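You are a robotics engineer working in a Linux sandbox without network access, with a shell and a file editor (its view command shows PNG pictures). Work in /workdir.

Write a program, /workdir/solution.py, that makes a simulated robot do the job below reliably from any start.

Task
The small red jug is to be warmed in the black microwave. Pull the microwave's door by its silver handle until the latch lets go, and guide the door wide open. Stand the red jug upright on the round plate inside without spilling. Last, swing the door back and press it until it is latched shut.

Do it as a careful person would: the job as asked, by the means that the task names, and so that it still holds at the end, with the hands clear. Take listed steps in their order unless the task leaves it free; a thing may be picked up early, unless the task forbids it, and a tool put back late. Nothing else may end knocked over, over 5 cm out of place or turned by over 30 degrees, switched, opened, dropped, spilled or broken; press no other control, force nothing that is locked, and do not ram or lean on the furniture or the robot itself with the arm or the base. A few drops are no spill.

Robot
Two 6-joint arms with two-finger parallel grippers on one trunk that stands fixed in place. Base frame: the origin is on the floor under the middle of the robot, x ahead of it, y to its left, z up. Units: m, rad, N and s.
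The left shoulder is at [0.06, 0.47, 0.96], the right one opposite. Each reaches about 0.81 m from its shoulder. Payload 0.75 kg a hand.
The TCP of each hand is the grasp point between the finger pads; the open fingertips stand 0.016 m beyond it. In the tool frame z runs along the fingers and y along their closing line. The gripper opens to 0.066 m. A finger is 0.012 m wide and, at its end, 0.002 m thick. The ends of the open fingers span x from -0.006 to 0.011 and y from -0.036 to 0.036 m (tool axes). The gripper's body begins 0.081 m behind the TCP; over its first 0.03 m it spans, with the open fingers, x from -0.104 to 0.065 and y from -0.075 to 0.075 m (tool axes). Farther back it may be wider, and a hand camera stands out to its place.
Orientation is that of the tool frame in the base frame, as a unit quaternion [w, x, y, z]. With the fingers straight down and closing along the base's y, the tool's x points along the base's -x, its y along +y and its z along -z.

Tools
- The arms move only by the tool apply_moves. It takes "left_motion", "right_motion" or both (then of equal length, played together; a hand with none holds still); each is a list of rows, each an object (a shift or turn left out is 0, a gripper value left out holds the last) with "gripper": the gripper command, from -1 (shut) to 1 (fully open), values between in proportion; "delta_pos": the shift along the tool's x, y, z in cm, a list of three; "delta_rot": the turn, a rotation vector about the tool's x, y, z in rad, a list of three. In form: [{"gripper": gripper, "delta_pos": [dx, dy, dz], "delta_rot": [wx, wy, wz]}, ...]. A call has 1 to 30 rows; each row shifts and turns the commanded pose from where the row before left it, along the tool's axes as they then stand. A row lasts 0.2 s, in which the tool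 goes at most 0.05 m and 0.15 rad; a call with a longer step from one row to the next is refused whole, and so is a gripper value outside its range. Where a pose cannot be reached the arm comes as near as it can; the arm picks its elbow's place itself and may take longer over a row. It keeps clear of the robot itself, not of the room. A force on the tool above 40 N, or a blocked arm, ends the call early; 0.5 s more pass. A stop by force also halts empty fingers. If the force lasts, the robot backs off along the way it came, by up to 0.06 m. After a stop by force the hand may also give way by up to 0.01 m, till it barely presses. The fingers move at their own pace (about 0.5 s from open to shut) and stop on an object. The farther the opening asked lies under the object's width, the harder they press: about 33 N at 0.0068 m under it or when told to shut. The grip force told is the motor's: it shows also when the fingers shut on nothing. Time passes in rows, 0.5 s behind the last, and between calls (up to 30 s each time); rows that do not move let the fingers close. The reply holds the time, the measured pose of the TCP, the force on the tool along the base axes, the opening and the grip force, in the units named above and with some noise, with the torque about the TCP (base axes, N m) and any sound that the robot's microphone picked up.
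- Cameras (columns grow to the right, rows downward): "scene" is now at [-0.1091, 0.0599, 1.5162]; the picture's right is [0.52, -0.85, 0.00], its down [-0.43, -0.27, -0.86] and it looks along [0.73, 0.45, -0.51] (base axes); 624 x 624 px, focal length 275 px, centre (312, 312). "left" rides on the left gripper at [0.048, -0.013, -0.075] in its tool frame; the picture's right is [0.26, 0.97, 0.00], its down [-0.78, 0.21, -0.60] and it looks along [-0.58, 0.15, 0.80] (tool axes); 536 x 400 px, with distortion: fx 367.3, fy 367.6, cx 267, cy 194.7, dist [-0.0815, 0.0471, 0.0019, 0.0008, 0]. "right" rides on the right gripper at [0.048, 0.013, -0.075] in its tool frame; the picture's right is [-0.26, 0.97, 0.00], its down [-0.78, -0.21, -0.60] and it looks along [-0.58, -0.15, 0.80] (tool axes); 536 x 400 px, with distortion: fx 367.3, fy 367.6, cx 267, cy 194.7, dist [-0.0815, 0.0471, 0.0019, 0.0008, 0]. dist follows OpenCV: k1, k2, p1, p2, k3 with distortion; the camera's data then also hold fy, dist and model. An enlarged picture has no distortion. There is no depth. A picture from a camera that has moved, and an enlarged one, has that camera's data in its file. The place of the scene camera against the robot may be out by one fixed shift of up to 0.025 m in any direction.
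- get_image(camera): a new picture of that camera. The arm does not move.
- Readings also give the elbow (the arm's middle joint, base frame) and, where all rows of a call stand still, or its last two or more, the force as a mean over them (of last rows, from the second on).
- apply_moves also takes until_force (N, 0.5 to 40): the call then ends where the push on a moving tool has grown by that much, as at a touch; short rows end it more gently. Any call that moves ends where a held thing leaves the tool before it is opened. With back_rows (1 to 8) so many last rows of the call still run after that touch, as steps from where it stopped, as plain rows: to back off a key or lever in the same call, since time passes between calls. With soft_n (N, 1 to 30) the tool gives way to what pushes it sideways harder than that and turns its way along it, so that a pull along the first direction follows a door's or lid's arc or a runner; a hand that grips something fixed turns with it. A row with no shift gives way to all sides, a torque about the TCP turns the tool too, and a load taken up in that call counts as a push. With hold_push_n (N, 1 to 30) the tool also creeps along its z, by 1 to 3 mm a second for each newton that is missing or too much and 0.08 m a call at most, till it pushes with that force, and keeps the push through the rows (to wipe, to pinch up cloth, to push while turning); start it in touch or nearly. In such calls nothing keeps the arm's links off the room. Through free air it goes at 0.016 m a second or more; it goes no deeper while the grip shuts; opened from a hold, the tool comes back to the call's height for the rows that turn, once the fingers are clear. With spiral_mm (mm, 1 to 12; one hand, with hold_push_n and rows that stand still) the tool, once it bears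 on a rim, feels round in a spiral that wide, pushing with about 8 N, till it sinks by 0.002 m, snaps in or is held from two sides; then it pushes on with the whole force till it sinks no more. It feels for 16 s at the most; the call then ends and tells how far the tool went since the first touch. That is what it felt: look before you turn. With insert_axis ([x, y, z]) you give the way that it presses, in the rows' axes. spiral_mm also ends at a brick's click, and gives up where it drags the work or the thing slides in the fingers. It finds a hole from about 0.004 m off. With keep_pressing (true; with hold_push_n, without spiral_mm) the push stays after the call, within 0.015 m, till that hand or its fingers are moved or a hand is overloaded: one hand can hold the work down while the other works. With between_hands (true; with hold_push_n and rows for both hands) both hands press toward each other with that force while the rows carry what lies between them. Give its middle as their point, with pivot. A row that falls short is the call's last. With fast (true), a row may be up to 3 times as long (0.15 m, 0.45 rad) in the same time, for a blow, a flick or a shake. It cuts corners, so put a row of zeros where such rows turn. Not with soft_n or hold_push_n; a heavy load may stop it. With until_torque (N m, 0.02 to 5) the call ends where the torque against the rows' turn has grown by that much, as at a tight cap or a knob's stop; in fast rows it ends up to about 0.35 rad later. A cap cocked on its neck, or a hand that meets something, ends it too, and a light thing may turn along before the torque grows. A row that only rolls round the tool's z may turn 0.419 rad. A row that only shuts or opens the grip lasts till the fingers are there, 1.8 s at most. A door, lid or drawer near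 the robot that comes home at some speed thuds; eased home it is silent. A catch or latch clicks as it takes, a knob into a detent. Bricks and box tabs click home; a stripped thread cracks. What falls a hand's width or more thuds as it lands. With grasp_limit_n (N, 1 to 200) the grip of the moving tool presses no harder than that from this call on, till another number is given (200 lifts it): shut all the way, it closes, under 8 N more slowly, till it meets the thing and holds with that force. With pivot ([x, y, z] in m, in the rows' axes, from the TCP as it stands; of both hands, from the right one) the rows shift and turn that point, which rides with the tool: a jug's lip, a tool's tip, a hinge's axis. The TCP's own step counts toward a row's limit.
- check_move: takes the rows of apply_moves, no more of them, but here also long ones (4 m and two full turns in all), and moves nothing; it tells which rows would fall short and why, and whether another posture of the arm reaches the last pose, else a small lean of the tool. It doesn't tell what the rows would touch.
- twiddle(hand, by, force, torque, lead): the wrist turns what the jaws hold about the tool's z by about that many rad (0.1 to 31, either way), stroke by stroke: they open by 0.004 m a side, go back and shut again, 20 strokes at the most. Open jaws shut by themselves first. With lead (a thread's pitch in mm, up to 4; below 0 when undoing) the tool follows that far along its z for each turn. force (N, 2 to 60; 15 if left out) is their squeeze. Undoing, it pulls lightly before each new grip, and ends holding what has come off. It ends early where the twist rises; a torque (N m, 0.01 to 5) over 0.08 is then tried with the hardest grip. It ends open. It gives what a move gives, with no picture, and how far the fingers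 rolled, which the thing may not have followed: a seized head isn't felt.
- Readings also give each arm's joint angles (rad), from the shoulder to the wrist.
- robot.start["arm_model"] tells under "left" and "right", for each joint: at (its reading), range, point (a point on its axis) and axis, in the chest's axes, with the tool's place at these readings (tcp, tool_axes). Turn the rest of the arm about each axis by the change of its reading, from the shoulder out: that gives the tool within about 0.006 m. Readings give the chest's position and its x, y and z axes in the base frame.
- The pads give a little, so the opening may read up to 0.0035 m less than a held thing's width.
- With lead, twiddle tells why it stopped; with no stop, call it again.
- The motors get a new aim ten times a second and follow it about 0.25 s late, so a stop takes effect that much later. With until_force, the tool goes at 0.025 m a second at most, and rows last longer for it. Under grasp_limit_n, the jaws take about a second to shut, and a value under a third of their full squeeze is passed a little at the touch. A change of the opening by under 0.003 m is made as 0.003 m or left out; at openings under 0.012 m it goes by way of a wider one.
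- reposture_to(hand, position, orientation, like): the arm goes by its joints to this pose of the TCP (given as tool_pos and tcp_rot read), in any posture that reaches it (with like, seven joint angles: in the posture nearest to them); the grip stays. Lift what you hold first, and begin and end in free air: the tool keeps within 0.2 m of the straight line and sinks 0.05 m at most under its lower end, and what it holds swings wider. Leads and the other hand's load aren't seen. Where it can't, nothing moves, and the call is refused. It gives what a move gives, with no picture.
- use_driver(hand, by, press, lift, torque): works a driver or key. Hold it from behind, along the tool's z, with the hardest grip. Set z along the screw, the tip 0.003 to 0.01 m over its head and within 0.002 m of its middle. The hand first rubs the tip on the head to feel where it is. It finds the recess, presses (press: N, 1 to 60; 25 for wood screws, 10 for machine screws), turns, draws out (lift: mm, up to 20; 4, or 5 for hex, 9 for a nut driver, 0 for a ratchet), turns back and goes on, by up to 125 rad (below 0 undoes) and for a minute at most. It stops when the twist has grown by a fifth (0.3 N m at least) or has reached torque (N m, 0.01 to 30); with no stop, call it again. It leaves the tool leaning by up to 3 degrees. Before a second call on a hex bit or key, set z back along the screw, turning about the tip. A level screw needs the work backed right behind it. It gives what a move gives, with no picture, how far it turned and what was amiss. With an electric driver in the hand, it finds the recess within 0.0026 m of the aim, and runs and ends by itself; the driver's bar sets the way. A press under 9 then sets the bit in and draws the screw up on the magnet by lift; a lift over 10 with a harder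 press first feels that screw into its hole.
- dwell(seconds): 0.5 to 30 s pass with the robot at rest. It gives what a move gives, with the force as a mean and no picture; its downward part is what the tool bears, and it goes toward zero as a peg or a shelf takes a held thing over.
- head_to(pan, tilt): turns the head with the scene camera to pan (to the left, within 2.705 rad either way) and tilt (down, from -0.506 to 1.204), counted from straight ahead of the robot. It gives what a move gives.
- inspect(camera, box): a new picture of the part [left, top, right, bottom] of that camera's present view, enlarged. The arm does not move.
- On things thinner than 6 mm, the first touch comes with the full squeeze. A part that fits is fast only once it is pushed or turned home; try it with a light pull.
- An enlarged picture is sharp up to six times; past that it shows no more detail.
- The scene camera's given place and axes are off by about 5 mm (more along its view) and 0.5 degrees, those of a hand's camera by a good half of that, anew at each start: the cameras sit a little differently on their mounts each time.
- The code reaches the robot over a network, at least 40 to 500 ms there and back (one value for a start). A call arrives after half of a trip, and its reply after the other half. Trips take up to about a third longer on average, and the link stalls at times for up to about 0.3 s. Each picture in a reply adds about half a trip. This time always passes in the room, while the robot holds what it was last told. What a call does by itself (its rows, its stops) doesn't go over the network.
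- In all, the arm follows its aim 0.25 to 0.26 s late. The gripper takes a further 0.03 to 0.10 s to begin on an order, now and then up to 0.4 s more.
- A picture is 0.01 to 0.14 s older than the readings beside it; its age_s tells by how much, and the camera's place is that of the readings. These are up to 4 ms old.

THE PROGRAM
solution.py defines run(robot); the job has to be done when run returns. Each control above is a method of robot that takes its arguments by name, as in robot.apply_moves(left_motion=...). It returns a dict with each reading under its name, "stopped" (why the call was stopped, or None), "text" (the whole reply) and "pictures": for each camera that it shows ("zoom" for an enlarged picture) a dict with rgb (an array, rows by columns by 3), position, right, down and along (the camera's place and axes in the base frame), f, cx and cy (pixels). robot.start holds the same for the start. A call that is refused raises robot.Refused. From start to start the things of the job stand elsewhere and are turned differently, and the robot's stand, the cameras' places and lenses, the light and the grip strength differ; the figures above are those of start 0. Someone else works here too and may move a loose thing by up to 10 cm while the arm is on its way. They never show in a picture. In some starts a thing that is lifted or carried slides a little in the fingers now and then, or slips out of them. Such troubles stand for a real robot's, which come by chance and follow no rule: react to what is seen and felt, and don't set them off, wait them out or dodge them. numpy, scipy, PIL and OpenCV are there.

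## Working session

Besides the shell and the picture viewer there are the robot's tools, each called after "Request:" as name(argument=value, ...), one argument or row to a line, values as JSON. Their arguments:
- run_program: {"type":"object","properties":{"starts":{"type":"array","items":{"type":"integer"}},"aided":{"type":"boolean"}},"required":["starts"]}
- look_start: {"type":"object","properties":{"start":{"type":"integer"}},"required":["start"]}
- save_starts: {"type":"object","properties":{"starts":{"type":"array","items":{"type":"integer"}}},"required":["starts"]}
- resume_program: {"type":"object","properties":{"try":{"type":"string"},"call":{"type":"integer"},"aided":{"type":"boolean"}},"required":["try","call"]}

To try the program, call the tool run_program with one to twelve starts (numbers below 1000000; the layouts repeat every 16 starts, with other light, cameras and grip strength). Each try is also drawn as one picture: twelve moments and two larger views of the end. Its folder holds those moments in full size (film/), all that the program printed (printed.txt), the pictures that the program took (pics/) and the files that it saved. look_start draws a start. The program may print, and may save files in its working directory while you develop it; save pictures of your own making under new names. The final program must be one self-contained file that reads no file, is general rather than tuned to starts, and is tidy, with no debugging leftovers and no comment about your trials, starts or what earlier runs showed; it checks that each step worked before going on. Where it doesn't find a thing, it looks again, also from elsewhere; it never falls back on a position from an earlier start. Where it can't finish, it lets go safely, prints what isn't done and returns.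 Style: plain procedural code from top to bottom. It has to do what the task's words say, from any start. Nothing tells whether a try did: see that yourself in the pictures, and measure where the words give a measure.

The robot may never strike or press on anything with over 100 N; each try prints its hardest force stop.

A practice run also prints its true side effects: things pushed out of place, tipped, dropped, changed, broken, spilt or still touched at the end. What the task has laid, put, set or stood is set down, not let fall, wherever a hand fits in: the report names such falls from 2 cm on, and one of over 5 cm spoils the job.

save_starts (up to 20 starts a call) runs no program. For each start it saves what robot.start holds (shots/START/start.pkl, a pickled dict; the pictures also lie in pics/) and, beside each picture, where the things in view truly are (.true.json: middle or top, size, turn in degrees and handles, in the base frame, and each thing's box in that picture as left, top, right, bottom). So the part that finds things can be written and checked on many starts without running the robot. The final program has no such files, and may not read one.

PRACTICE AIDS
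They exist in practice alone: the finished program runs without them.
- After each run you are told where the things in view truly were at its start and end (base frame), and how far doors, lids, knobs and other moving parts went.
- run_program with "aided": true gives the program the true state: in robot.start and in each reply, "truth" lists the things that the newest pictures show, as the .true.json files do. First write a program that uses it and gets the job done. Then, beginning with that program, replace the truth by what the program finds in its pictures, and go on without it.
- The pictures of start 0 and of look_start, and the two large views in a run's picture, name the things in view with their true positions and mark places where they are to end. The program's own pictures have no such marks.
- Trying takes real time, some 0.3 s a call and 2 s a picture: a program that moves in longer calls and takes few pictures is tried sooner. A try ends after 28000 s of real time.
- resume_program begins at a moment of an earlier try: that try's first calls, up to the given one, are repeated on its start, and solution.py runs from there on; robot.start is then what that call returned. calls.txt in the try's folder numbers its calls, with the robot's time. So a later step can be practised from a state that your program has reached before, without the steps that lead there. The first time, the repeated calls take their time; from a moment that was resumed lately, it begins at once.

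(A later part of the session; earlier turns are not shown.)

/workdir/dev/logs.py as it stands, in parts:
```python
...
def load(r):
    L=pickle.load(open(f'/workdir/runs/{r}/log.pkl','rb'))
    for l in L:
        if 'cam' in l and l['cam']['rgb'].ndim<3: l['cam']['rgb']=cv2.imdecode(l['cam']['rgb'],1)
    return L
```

View /workdir/m.png

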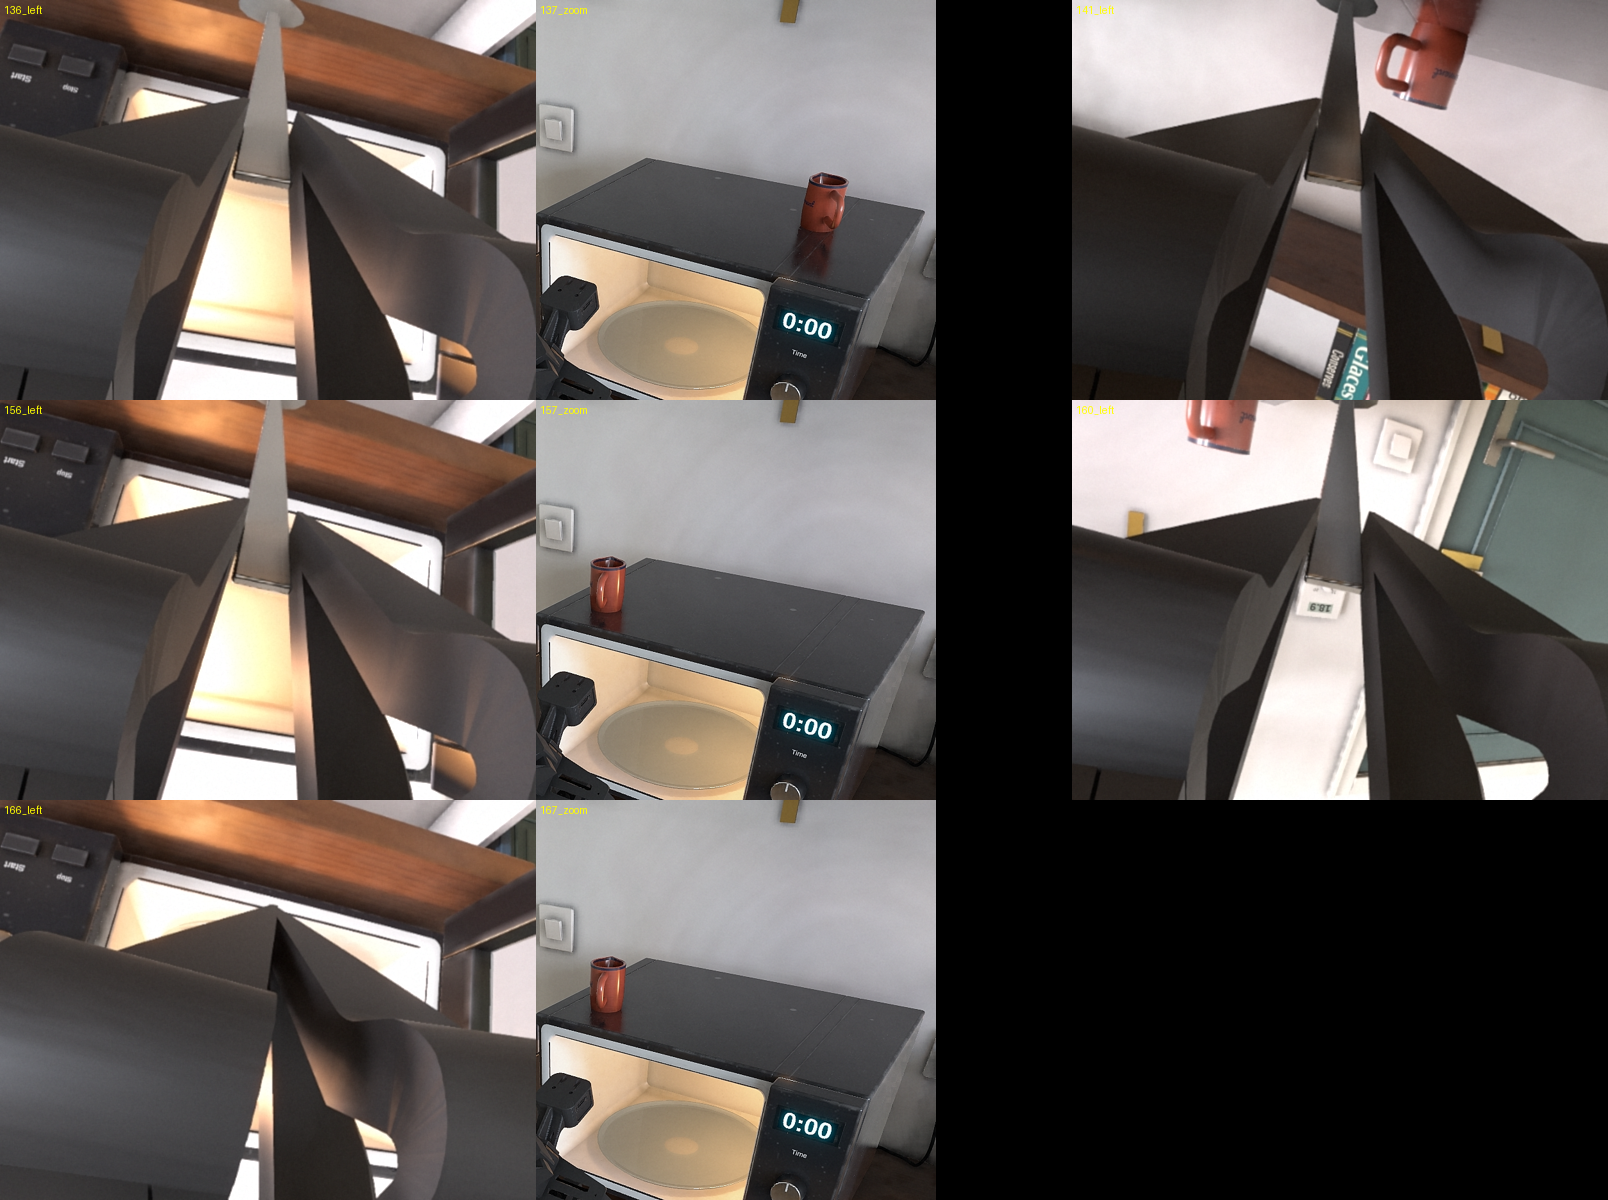

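```bash
cd /workdir; grep -v '^ *$' runs/042_start121/printed.txt | cut -c1-250 | head -90; ls runs/042_start121; cat dev/src/x_log.py; cat rs.sh b.sh final.sh
```

```text
Not done: standing the jug on the plate and latching the door (the spoon wasn't found again).
Not done: putting the spoon back (the spoon wasn't found again).
calls.txt
film
film.png
log.pkl
pics
printed.txt
solution.py
state_armed.pkl
state_drawer.pkl
state_laid.pkl
state_lost.pkl
state_open.pkl
state_raked.pkl
trace.txt


import pickle, base64, zlib
np.set_printoptions(precision=4, suppress=True, linewidth=250)
LOG = []
def trace(tag, *shown, **more):
    LOG.append(dict(tag=tag, shown=shown, clock=job.reply.get('clock'), truth=job.reply.get('truth'), **more))
    open('trace.txt', 'a').write(' '.join(['%.0f' % job.reply.get('clock', 0), tag] + [('%.4g' % s if isinstance(s, float) else str(s)) for s in shown]) + '\n')
def snapshot(tag):
    state = {k: v for k, v in vars(job).items() if k not in ('robot', 'reply')}
    state['scene'] = {**job.scene, 'rgb': np.zeros((624, 624, 0))}
    pickle.dump(state, open('state_%s.pkl' % tag, 'wb'))
    trace('snapshot ' + tag)
def dump():
    for l in LOG:
        if 'cam' in l: l['cam'] = {**l['cam'], 'rgb': cv2.imencode('.jpg', l['cam']['rgb'], [1, 97])[1]}
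    pickle.dump(LOG, open('log.pkl', 'wb'))
def begin(robot):
    job.robot, job.reply, job.heard = robot, robot.start, ''
    job.door, job.drawer, job.spoon_home, job.load = 0.0, 0.0, None, np.zeros((0, 4))
    job.jug_box = [[0.0, -0.489, OVEN_TOP], [0.36, 0.0, 1.22]]
def record():
    q = read_joints()
    LOG.append(dict(tag='move', clock=job.reply.get('clock'), w=width(), text=job.reply['text'][:300], goal=job.q - job.offsets, qm=q, qc=joints_for(job.aim, q, job.read_shoulder, True), F=job.reply[job.hand + '_ft_force'], M=job.reply.get(job.hand + '_moment'), shoulder=job.read_shoulder))
def width():
    return job.reply[job.hand + '_width'], job.reply[job.hand + '_grip_force']
def finish():
    loaded = done('jug', load_jug)
    if job.spoon_home: done('spoon', tidy_spoon)
    if job.drawer > 0.003: done('drawer', shut_drawer)
    if loaded: done('door', shut_door)
#!/bin/bash
# rs.sh RUN TAG runfile : build a resume program with the embedded state; prints the call number
cd /workdir; python3 - "$@" <<'P'
import sys,base64,zlib,re
r,tag=sys.argv[1:3]
b=base64.b64encode(zlib.compress(open(f'runs/{r}/state_{tag}.pkl','rb').read())).decode()
open('dev/src/y_state.py','w').write(f'''
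def restore(robot):
    begin(robot)
    vars(job).update(pickle.loads(zlib.decompress(base64.b64decode("{b}"))))
''')
t=[float(l.split()[0]) for l in open(f'runs/{r}/trace.txt') if 'snapshot '+tag in l][-1]
print([l.strip() for l in open(f'runs/{r}/calls.txt') if re.match(r'\d+ [\d.]+ s',l) and abs(float(l.split()[1])-t)<2])
P
cd dev/src; /workdir/mk.sh $(ls [a-w]_*.py) x_log.py y_state.py $3
#!/bin/bash
cd /workdir/dev/src; /workdir/mk.sh $(ls [a-w]_*.py) x_log.py $1
#!/bin/bash
# builds the tidy solution.py: the sources without their logging lines
cd /workdir/dev/src; cat $(ls [a-w]_*.py) | grep -Ev '^\s*(trace|snapshot|record)\(' > /workdir/solution.py; cd /workdir; python3 -m py_compile solution.py
```

```bash
cd /workdir/dev/src; cat a_head.py b_arm.py c_room.py d_move.py
```

```text
"""Open the microwave, stand the red jug on its plate and latch the door again.

A jug that stands beyond the arm's reach is first drawn nearer with a spoon from the drawer under the
microwave; the spoon is put back and the drawer is shut before the door is.

Places are given in the oven's frame: the origin is on the floor under the door's hinge, x points
into the oven, y to its left and z up. A pose is a pair of the TCP's place and the tool's axes.
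"""
from contextlib import suppress
from types import SimpleNamespace

import cv2
import numpy as np
from scipy.optimize import least_squares
from scipy.spatial.transform import Rotation

DEG = np.pi / 180
X, Y, Z = np.eye(3)
job = SimpleNamespace()


def require(condition, trouble):
    if not condition:
        raise RuntimeError(trouble)


def about(axis, angle):
    c, s = np.cos(angle), np.sin(angle)
    if axis == 'x':
        return np.array([[1, 0, 0], [0, c, -s], [0, s, c]])
    if axis == 'y':
        return np.array([[c, 0, s], [0, 1, 0], [-s, 0, c]])
    return np.array([[c, -s, 0], [s, c, 0], [0, 0, 1]])


def wrap(angle):
    return (angle + np.pi) % (2 * np.pi) - np.pi


def heading(yaw):
    return np.array([np.cos(yaw), np.sin(yaw), 0.0])


def turn_between(axes, other):
    return Rotation.from_matrix(axes.T @ other).as_rotvec()


# ---------------------------------------------------------------- the arm's geometry

UPPER_ARM, FOREARM, HAND, ELBOW_SET = 0.3059, 0.3, 0.2, 0.1974
FINGERTIP = 0.016
LONGEST = 0.6045
JOINT_LOW = np.array([-2.95, -1.75, 0.3, -2.95, -1.75, -2.95])
JOINT_HIGH = np.array([2.95, 1.17, 3.0, 2.95, 2.12, 2.95])
LEVEL = np.array([[0.0, 0, 1], [0, 1, 0], [-1, 0, 0]])


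def facing(yaw, pitch, roll=0.0):
    """Tool axes for fingers that point along yaw and downward by pitch."""
    return about('z', yaw) @ about('y', pitch) @ LEVEL @ about('z', roll)


def bearing(point):
    return np.arctan2(point[1] - job.shoulder[1], point[0] - job.shoulder[0])


def distance(point):
    return np.hypot(point[0] - job.shoulder[0], point[1] - job.shoulder[1])


def span(pose):
    """How far the wrist is from the shoulder."""
    return np.linalg.norm(pose[0] - HAND * pose[1][:, 2] - job.shoulder)


def links(q, shoulder):
    """The elbow, the wrist, and the axes of the waist, the rolled forearm and the tool."""
    waist = about('z', q[0])
    elbow = shoulder + UPPER_ARM * waist @ about('y', q[1] + ELBOW_SET - np.pi / 2)[:, 0]
    forearm = waist @ about('y', q[1] + q[2] - np.pi / 2) @ about('x', q[3])
    tool = forearm @ about('y', q[4]) @ about('x', q[5]) @ LEVEL
    return elbow, elbow + FOREARM * forearm[:, 0], waist, forearm, tool


def pose_of(q, shoulder=None):
    _, wrist, _, _, tool = links(q, job.shoulder if shoulder is None else shoulder)
    return wrist + HAND * tool[:, 2], tool


def joints_for(pose, near, shoulder, damped):
    """Joint angles for a pose. Damped, the forearm is kept from spinning at a straight wrist."""
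    place, axes = pose
    along = axes[:, 2]
    for _ in range(3 if damped else 1):
        wrist = place - HAND * along - shoulder
        far = np.clip(np.linalg.norm(wrist), 0.03, UPPER_ARM + FOREARM - 1e-4)
        rise = np.arctan2(wrist[2], np.hypot(wrist[0], wrist[1]))
        upper = rise + np.arccos((UPPER_ARM ** 2 + far ** 2 - FOREARM ** 2) / (2 * UPPER_ARM * far))
        fore = rise - np.arccos((FOREARM ** 2 + far ** 2 - UPPER_ARM ** 2) / (2 * FOREARM * far))
        waist = near[0] + wrap(np.arctan2(wrist[1], wrist[0]) - near[0])
        frame = about('z', waist) @ about('y', -fore)
        z = frame.T @ axes[:, 2]
        share = min(1.0, (z[1] ** 2 + z[2] ** 2) / 0.03) if damped else 1.0
        roll = near[3] + share * wrap(2 * (np.arctan2(z[1], -z[2]) - near[3])) / 2
        if np.hypot(z[1], z[2]) < 1e-4:
            roll = near[3]
        pitch = np.arctan2(z[1] * np.sin(roll) - z[2] * np.cos(roll), z[0])
        frame = frame @ about('x', roll) @ about('y', pitch)
        along = frame[:, 0]
        if share == 1.0:
            break
    twist = np.arctan2(frame[:, 2] @ axes[:, 1], frame[:, 1] @ axes[:, 1])
    lift = np.pi / 2 - ELBOW_SET - upper
    return np.array([waist, lift, np.pi / 2 - lift - fore, roll, pitch, near[5] + wrap(twist - near[5])])


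def solve(pose, near=None):
    """Joint angles that reach the pose, going on from near if it is given; None if there are none."""
    if span(pose) > LONGEST:
        return None
    q = joints_for(pose, job.offsets if near is None else near, job.shoulder, near is not None)
    return q if np.all((JOINT_LOW < q - job.offsets) & (q - job.offsets < JOINT_HIGH)) else None


def joint_path(start, poses):
    """Joint angles along straight lines through the poses; None where the arm can't follow."""
    path, (place, axes) = [start], pose_of(start)
    for end, end_axes in poses:
        turn = turn_between(axes, end_axes)
        count = int(max(np.linalg.norm(end - place) / 0.01, np.linalg.norm(turn) / 0.04)) + 1
        for share in np.arange(1, count + 1) / count:
            pose = place + share * (end - place), axes @ Rotation.from_rotvec(share * turn).as_matrix()
            path.append(solve(pose, path[-1]))
            if path[-1] is None or np.abs(path[-1] - path[-2]).max() > 0.5:
                return None
        place, axes = end, end_axes
    return path


def joint_ramp(*stops):
    """Joint angles from stop to stop. The forearm rolls only while the wrist is bent."""
    path = [stops[0]]
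    for start, end in zip(stops, stops[1:]):
        ramp = np.linspace(start, end, int(np.abs(end - start).max() / 0.025) + 2)[1:]
        bent = np.cumsum(np.clip(np.abs(ramp[:, 4]) - 0.25, 0.001, 0.3))
        ramp[:, 3::2] = start[3::2] + np.outer(bent / bent[-1], (end - start)[3::2])
        path.extend(ramp)
    return path


# ---------------------------------------------------------------- the room

COUNTER_TOP, OVEN_TOP = 0.86, 1.15
PLATE = np.array([0.194, -0.195, 0.912])
FURNITURE = np.array([[[-0.06, -2.5, 0.0], [0.6, 0.06, COUNTER_TOP]],       # sideboard
                      [[0.028, -0.4, 0.8], [0.4, 0.0, PLATE[2]]],           # the oven's floor
                      [[0.028, -0.4, 1.127], [0.4, 0.0, OVEN_TOP]],         # roof
                      [[0.028, -0.025, 0.8], [0.4, 0.0, OVEN_TOP]],         # left wall
                      [[0.0, -0.489, 0.8], [0.4, -0.368, OVEN_TOP]],        # right wall
                      [[-0.02, -0.452, 0.995], [0.0, -0.41, 1.04]],         # dial
                      [[0.04, -0.95, 0.8], [0.4, -0.58, 1.12]],             # rice cooker
                      [[0.2, -2.5, 1.42], [0.6, 0.1, 2.0]]])                # shelves
DOOR = np.array([[[0.0, -0.374, 0.872], [0.028, 0.0, OVEN_TOP]],            # leaf
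                 [[-0.045, -0.354, 0.915], [0.0, -0.34, 1.105]]])           # handle
NOWHERE = np.zeros((2, 3))
PLATFORM = np.array([[[-1.0, -0.75, 0.0], [0.21, 0.75, 0.83]]])             # in the base frame
FOOT = np.array([[[-0.06, -0.06, -0.15], [0.06, 0.06, 0.08]]])              # round the shoulder
HAND_BALLS = np.array([[0.0, -0.06, -0.096, 0.023], [0.0, 0.0, -0.1, 0.032], [0.0, 0.06, -0.096, 0.023],
                       [0.046, -0.01, -0.082, 0.019], [0.046, 0.01, -0.082, 0.019],
                       [-0.077, 0.0, -0.112, 0.03], [-0.042, 0.0, -0.135, 0.022],
                       [0.0, 0.0, -0.15, 0.035], [0.0, 0.0, -0.2, 0.04]])
FINGER_BALLS = np.array([[0.002, 0.002, 0.01, 0.006], [0.0, 0.007, -0.012, 0.009],
                         [0.0, 0.012, -0.036, 0.014], [0.0, 0.016, -0.062, 0.018]])


def balls(q, opening):
    """Centres and radii of balls that cover the arm; those of the two fingers come first."""
    elbow, wrist, waist, _, tool = links(q, job.shoulder)
    upper_arm = 0.3 * waist @ about('y', q[1])[:, 2]
    finger = FINGER_BALLS + [0, opening / 2, 0, 0]
    hand = np.vstack([finger, finger * [1, -1, 1, 1], HAND_BALLS, job.load])
    share = np.linspace(0, 1, 7)[:, None]
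    centres = np.vstack([wrist + (hand[:, :3] + HAND * Z) @ tool.T, elbow + share * (wrist - elbow),
                         job.shoulder + share[2:] * upper_arm])
    return centres, np.r_[hand[:, 3], 0.045, [0.035] * 6, [0.025] * 4, 0.04]


def gap(points, boxes):
    beyond = np.maximum(boxes[:, 0] - points[:, None], points[:, None] - boxes[:, 1])
    return (np.linalg.norm(np.maximum(beyond, 0), axis=2) + np.minimum(beyond.max(2), 0)).min(1)


def clearance(q, opening=0.066, door=DOOR, angle=None, jug=True):
    centres, radii = balls(q, opening)
    drawer = [[-0.09 - job.drawer, -0.45, 0.68], [0.0, -0.01, 0.815]]
    gaps = np.minimum.reduce([gap(centres, np.array([*FURNITURE, drawer, job.jug_box if jug else NOWHERE])),
                              gap(centres @ about('z', -(job.door if angle is None else angle)), door),
                              gap((centres - job.shoulder) @ job.base_axes + job.read_shoulder, PLATFORM)])
    own_foot = gap(centres[:-12] - job.shoulder, FOOT) - radii[:-12]
    return min((gaps - radii).min(), own_foot.min())


def route(goal):
    """The shortest of many joint paths to the goal that keeps clear of the room."""
    start, dice = job.q, np.random.default_rng(0)
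    need = min(0.025, clearance(start) - 0.004, clearance(goal) - 0.004)
    weight = np.array([1.5, 1.5, 1.0, 0.3, 0.6, 0.2])

    def posture(like):
        return like * [1, 0, 0, 1, 0, 1] + dice.uniform([-0.4, -1.0, 0.7, 0, 0.3, 0], [0.4, 0.4, 2.4, 0, 2.0, 0])

    ways = [[start, goal]] + [[start, posture((start + goal) / 2), goal] for _ in range(150)]
    ways += [[start, posture(start), posture(goal), goal] for _ in range(600)]
    for way in sorted(ways, key=lambda stops: np.linalg.norm(np.diff(stops, axis=0) * weight, axis=1).sum()):
        path = joint_ramp(*way)
        if all(clearance(q) > need for q in path[::9] + path):
            return path
    require(False, 'there is no free way for the arm')

# ---------------------------------------------------------------- moving

def read_pose(reply):
    w, x, y, z = reply[job.hand + '_tcp_rot']
    return np.array(reply[job.hand + '_tool_pos']), Rotation.from_quat([x, y, z, w]).as_matrix()


def read_joints():
    """The joint angles as the motors read them, sharpened by the steadier reading of the pose."""
    mirror = -1 if job.hand == 'left' else 1
    rough = np.delete(job.reply[job.hand + '_joint angles'], 2) * [mirror, 1, 1, mirror, 1, mirror]
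    return joints_for(read_pose(job.reply), rough, job.read_shoulder, True)


def true_pose():
    return pose_of(read_joints() + job.offsets)


def holds(narrowest, widest):
    return narrowest < job.reply[job.hand + '_width'] < widest


def start_afresh():
    """Rows go on from the commanded pose, which isn't told. Set it to where the hand is."""
    job.aim, job.q, job.slip = read_pose(job.reply), read_joints() + job.offsets, np.zeros(6)
    pose = {'position': job.reply[job.hand + '_tool_pos'], 'orientation': job.reply[job.hand + '_tcp_rot']}
    with suppress(job.robot.Refused):
        job.reply = job.robot.reposture_to(hand=job.hand, like=job.reply[job.hand + '_joint angles'], **pose)
        trace('afresh', job.reply['stopped'], width(), read_joints() + job.offsets - job.q)


def send(rows):
    """One call of the arm. False if it was cut short."""
    job.reply = job.robot.apply_moves(**{job.hand + '_motion': rows})
    job.heard += ''.join(line for line in job.reply['text'].splitlines() if line.startswith('heard'))
    job.stopped = job.reply['stopped']
    if job.stopped or 'out of reach' in job.reply['text']:
        trace('cut', job.reply['stopped'], [l for l in job.reply['text'].splitlines() if 'reach' in l or 'stop' in l], len(rows), job.q, read_joints() + job.offsets)
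        start_afresh()
        return False
    record()
    return True


def friction_lead(q):
    """How far the command has to lie from q for the joints to stand there, by how they last moved."""
    lever = distance(links(q, job.shoulder)[1])
    friction = np.array([0.15, 0.44 + 1.5 * lever, 0.43, 0.2, 0.2, 0.2])
    sag = np.array([0, 3.2 * lever - 0.5, 0.3, 0, 0, 0])
    return (job.slip * friction - sag) * DEG + ((1 + job.slip) * job.trim[0] + (1 - job.slip) * job.trim[1]) / 2


def rows_along(path, pace):
    """The rows that take the command along a joint path, pace metres a row and finer at a straight wrist."""
    steps = []
    for before, q in zip(path, path[1:]):
        job.slip = np.clip(job.slip + (q - before) / 0.003, -1, 1)
        steps.append(q - job.offsets + friction_lead(q))
    poses = [pose_of(q, job.read_shoulder) for q in steps]
    rows, last = [], joints_for(job.aim, path[0] - job.offsets, job.read_shoulder, True)

    def size(k):
        turning = 0.05 if last[4] * steps[k][4] < 0.01 else 0.25
        return max(np.linalg.norm(poses[k][0] - job.aim[0]) / pace, np.abs(steps[k] - last)[:3].max() / turning,
                   np.linalg.norm(turn_between(job.aim[1], poses[k][1])) / min(0.14, 4 * pace),
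                   np.abs(steps[k] - last)[3:].max() / 0.25)

    for k, (place, axes) in enumerate(poses):
        if k + 1 < len(poses) and size(k + 1) <= 1:
            continue
        count = int(size(k)) + 1
        shift, turn = (place - job.aim[0]) / count, turn_between(job.aim[1], axes) / count
        for part in range(count):
            now = job.aim[1] @ Rotation.from_rotvec(part * turn).as_matrix()
            rows.append({'delta_pos': (100 * shift @ now).tolist(), 'delta_rot': turn.tolist()})
        job.aim, last = (place, axes), steps[k]
    return rows


def follow(path, pace=0.03, opening=None):
    """Drive along a joint path, taking it up again where the arm falls short. False if the arm was stopped."""
    for _ in range(3):
        rows, job.q = rows_along(path, pace), path[-1]
        if opening is not None:
            rows[0]['gripper'] = opening / 0.033 - 1
        if all(send(rows[k:k + 30]) for k in range(0, len(rows), 30)):
            return True
        if job.stopped:
            break
        ahead = min(np.abs(np.array(path) - job.q)[:, [0, 1, 2, 4]].sum(1).argmin() + 6, len(path) - 1)
        path = joint_ramp(job.q, path[ahead]) + path[ahead + 1:]
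    return False


def settle(within=0.0015):
    """Trim the command until the hand stands where the last move meant it to. False if it is held up."""
    place, axes = pose_of(job.q)
    for attempt in range(8):
        now, now_axes = true_pose()
        miss = max(np.linalg.norm(now - place), np.linalg.norm(turn_between(now_axes, axes)) / 6)
        if miss < within + 0.0004 * attempt:
            trace('settle', attempt, 1000 * miss, np.degrees(job.trim).round(2).tolist())
            return True
        error = job.q - read_joints() - job.offsets
        # At a straight elbow or wrist, errors that make up for each other are left alone.
        error += error[2] * np.interp(job.q[2], [0.5, 0.7], [1, 0]) * np.array([0, 0.5, -1, 0, 0.5, 0])
        error += error[3] * max(1 - 2 * abs(job.q[4]), 0) * np.array([0, 0, 0, -1, 0, 1])
        shares = np.array([1 + job.slip, 1 - job.slip]) / 2
        job.trim = np.clip(job.trim + shares * np.clip(error, -0.012, 0.012), -0.025, 0.025)
        job.slip = np.where(np.abs(error) > 0.001, np.sign(error), job.slip)
        if not follow([job.q, job.q], 0.008):
            break
    trace('unsettled', attempt, 1000 * miss, np.degrees(job.trim).round(2).tolist())
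    job.trim = np.zeros((2, 6))
    return False


def travel(pose, opening=None):
    """Go to a pose through free air."""
    goal = solve(pose)
    require(goal is not None, 'a pose is out of reach')
    require(any(follow(route(goal), 0.04, opening) for _ in range(3)), 'the arm was stopped on its way')


def glide(*poses, pace=0.02, opening=None):
    """Go along straight lines through the poses. False if the arm was stopped."""
    path = joint_path(job.q, poses)
    if path is None:
        stops = [q for q in map(solve, poses) if q is not None]
        require(stops, 'a pose is out of reach')
        trace('no line', job.q, stops[0], stops[-1])
        path = joint_ramp(job.q, *stops)
    return follow(path, pace, opening)


def reach(*poses, **options):
    return glide(*poses, **options) and settle()


def carry(poses, pace):
    """Glide through the poses from the nearest one on, and once more if the arm is stopped but has lost nothing."""
    for _ in range(2):
        nearest = np.argmin([np.linalg.norm(place - pose_of(job.q)[0]) for place, _ in poses])
        if glide(*poses[nearest:], pace=pace):
            return True
        if holds(-1.0, 0.003):
            break
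    return False


def touch_down(pose, above):
    """Lower the hand, from that far above the pose, till it follows no more.

    The higher it stalls, the farther the command goes on before that is taken for a touch.
    """
    glide(moved(pose, above * Z), pace=0.01)
    for height in np.arange(above, -0.011, -0.003) - 0.003:
        before = true_pose()[0][2] - pose[0][2]
        glide(moved(pose, height * Z), pace=0.004)
        now = true_pose()[0][2] - pose[0][2]
        trace('down', 1000 * height, 1000 * (true_pose()[0] - pose[0]), job.reply[job.hand + '_ft_force'])
        if before - now < 0.001 and now - height > 0.0025 + np.clip(now, 0, 0.012):
            break


def hold(points, radii):
    """Count balls round these points as part of the hand."""
    place, axes = true_pose()
    job.load = np.c_[(np.reshape(points, (-1, 3)) - place) @ axes, radii]


def grip(opening):
    send([{'gripper': opening / 0.033 - 1}])


def shut_on(narrowest, widest):
    grip(0.0)
    return holds(narrowest, widest)


def let_go(opening):
    """Stop pressing or pulling, and open the fingers. Gives the hand's pose."""
    job.q, job.slip = read_joints() + job.offsets, np.zeros(6)
    follow([job.q, job.q])
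    grip(opening)
    hold([], [])
    return pose_of(job.q)


def moved(pose, shift):
    return pose[0] + shift, pose[1]


def backed(pose, length):
    return moved(pose, -length * pose[1][:, 2])


def in_plane(place, pitch):
    """The pose at a place with the fingers pointing straight away from the shoulder."""
    return place, facing(bearing(place), pitch)


def plane_line(places, pitch):
    return [in_plane(place, pitch) for start, end in zip(places, places[1:])
            for place in np.linspace(start, end, int(np.linalg.norm(end - start) / 0.02) + 2)[1:]]
```

```bash
cd /workdir; grep -n -A45 'snapshot armed' runs/042_start121/trace.txt | cut -c1-220; python3 - <<'E'
import pickle,numpy as np
np.set_printoptions(precision=3,suppress=True,linewidth=200)
L=pickle.load(open('runs/042_start121/log.pkl','rb'))
t0=[l['clock'] for l in L if l['tag']=='snapshot armed'][0]
for l in L:
    if l['clock'] and t0+30<l['clock']<t0+75:
        if l['tag']=='move': print(round(l['clock'],1),'move',l['w'],l['F'],l['text'][:120].replace('\n',' | '))
        else: print(round(l['clock'],1),l['tag'])
E
```

```text
50:149 snapshot armed
51-150 armed (0.0122, 29.7) 0.7932114
52-150 jug [ 0.2222 -0.3685  1.15  ] True
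53-150 stroke 0.8247 0.8307 0.6837 1 22.88 0.05158 0.01709
54-155 settle 0 1.993 [[-0.05, -0.72, 0.14, 0.5, -0.32, -0.21], [0.15, -0.72, 0.18, -0.32, -0.43, 0.19]]
55-155 ahead [0.0016 0.0006 0.    ]
56-162 settle 2 1.641 [[-0.33, -0.61, 0.14, 0.26, -0.54, -0.45], [-0.1, -0.72, 0.18, 0.18, -0.13, 0.19]]
57-162 lane (0.0122, 30.2) [ 0.0014 -0.0008  0.    ]
58-178 swept (0.0122, 30.0) [-0.0004 -0.0051 -0.0027]
59-189 armed (0.0118, 30.0) 0.829164
60-189 jug [ 0.1156 -0.0765  1.15  ] True
61-189 stroke 0.6924 0.6984 0.6584 -1 -5.965 0.04901 0
62-194 settle 0 2.971 [[-0.33, -0.61, 0.14, 0.26, -0.54, -0.45], [-0.1, -0.72, 0.18, 0.18, -0.13, 0.19]]
63-194 ahead [ 0.0028 -0.0006  0.    ]
64-198 cut stopped in row 11 (left hand): the held thing left the tool; the commanded pose is now the measured one ['stopped in row 11 (left hand): the held thing left the tool; the commanded pose is now the measured one
65-198 afresh None (0.0, 21.5) [ 0.0003  0.0016  0.0012 -0.0005 -0.      0.0008]
66-206 armed (0.0, 20.6) 0.14584298
67-206 snapshot raked
68-206 snapshot laid
69-206 jug [ 0.1156 -0.0765  1.15  ] True
70-210 ahead [-0.0036  0.      0.    ]
71-210 yaw 0.0 18
72-212 ahead [-0.0012 -0.002   0.    ]
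73-212 yaw 1.277665 201
74-212 plan [ 0.1156 -0.0765  1.15  ] 201 0.6924 None None
75-216 spoon 0.177341 [-0.2379 -0.3015  0.695 ] 16.5
76-218 spoon 0.17064379 [-0.2309 -0.2549  0.695 ] -13.5
77-220 spoon 0.18857071 [-0.2321 -0.2588  0.695 ] -12
78-220 snapshot lost
79-227 settle 1 1.48 [[-0.08, -0.21, -0.23, 0.26, -0.54, 0.24], [-0.1, -0.72, 0.18, 0.18, 0.02, 0.19]]
80-234 spoon 0.17793456 [-0.2312 -0.2554  0.695 ] -13.5
81-235 spoon 0.17234142 [-0.2304 -0.2542  0.695 ] -13.5
82-237 spoon 0.17388843 [-0.2312 -0.2557  0.695 ] -13.5
83-242 lost
84-242 lost
85-242 FAILED standing the jug on the plate and latching the door the spoon wasn't found again
86-246 spoon 0.16969411 [-0.238  -0.3003  0.695 ] 16.5
87-247 spoon 0.1817713 [-0.2309 -0.2554  0.695 ] -13.5
88-249 spoon 0.16737433 [-0.2311 -0.2555  0.695 ] -13.5
89-249 snapshot lost
90-256 settle 0 1.119 [[-0.08, -0.21, -0.23, 0.26, -0.54, 0.24], [-0.1, -0.72, 0.18, 0.18, 0.02, 0.19]]
91-263 spoon 0.18208532 [-0.2385 -0.3017  0.695 ] 16.5
92-264 spoon 0.17783934 [-0.2308 -0.2555  0.695 ] -13.5
93-266 spoon 0.17703305 [-0.2309 -0.2554  0.695 ] -13.5
94-270 lost
95-270 lost
185.3 move (0.0118, 30.1) [12.3, -2.0, 7.6] clock: 185.3 | left_tool_pos: [0.5234, 0.455, 1.3141] | left_tcp_rot: [0.627, 0.05, 0.776, 0.041] | left_ft_force: [12.3, -2.0
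186.1 move (0.0118, 30.1) [12.3, -0.7, 7.1] clock: 186.1 | left_tool_pos: [0.5139, 0.4555, 1.314] | left_tcp_rot: [0.627, 0.051, 0.776, 0.04] | left_ft_force: [12.3, -0.7
188.7 move (0.0118, 30.0) [0.4, 1.3, 6.4] clock: 188.7 | left_tool_pos: [0.3892, 0.3688, 1.0543] | left_tcp_rot: [0.362, 0.058, 0.93, 0.041] | left_ft_force: [0.4, 1.3,
188.7 armed
188.7 jug
188.7 stroke
192.3 move (0.0118, 30.0) [-8.4, -4.4, -9.0] clock: 192.3 | left_tool_pos: [0.4727, 0.5595, 1.2681] | left_tcp_rot: [0.609, -0.044, 0.783, 0.115] | left_ft_force: [-8.4, -
194.1 move (0.0118, 30.2) [11.3, 3.1, 5.5] clock: 194.1 | left_tool_pos: [0.4705, 0.5579, 1.2201] | left_tcp_rot: [0.602, -0.039, 0.79, 0.11] | left_ft_force: [11.3, 3.1
194.1 settle
194.1 ahead
197.5 cut
198.3 afresh
203.4 move (0.0, 20.9) [-8.9, 0.0, -9.8] clock: 203.4 | left_tool_pos: [0.472, 0.5613, 1.2722] | left_tcp_rot: [0.612, -0.044, 0.781, 0.116] | left_ft_force: [-8.9, 0.
206.1 move (0.0, 20.6) [-0.4, 0.5, 6.0] clock: 206.1 | left_tool_pos: [0.3879, 0.3691, 1.0584] | left_tcp_rot: [0.361, 0.057, 0.93, 0.038] | left_ft_force: [-0.4, 0.5
206.1 armed
206.1 snapshot raked
206.1 snapshot laid
206.1 jug
209.6 move (0.0659, 0.0) [-15.5, -1.4, -11.5] clock: 209.6 | left_tool_pos: [0.6007, 0.5182, 1.2391] | left_tcp_rot: [0.51, -0.003, 0.857, 0.072] | left_ft_force: [-15.5, -
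209.6 ahead
209.6 yaw
211.6 move (0.0659, 0.1) [-15.9, -10.0, -13.6] clock: 211.6 | left_tool_pos: [0.5808, 0.6146, 1.2347] | left_tcp_rot: [0.477, 0.204, 0.852, -0.067] | left_ft_force: [-15.9, 
211.6 ahead
211.6 yaw
211.6 plan
216.3 move (0.0659, 0.1) [1.3, -1.8, 4.5] clock: 216.3 | left_tool_pos: [0.4395, 0.3748, 0.8503] | left_tcp_rot: [-0.141, 0.044, 0.988, 0.043] | left_ft_force: [1.3, -1
216.3 spoon
218.0 move (0.0659, 0.0) [0.5, -0.7, 3.8] clock: 218.0 | left_tool_pos: [0.4415, 0.4031, 0.8311] | left_tcp_rot: [-0.146, 0.045, 0.987, 0.045] | left_ft_force: [0.5, -0
218.0 spoon
219.8 move (0.0659, 0.1) [-14.4, 5.1, 1.2] clock: 219.8 | left_tool_pos: [0.4436, 0.3456, 0.8291] | left_tcp_rot: [-0.138, 0.044, 0.989, 0.041] | left_ft_force: [-14.4, 
219.8 spoon
219.8 snapshot lost
223.4 move (0.04, 0.1) [-13.8, 2.6, 2.1] clock: 223.4 | left_tool_pos: [0.3873, 0.3748, 0.8549] | left_tcp_rot: [-0.323, 0.044, 0.944, 0.049] | left_ft_force: [-13.8, 
```

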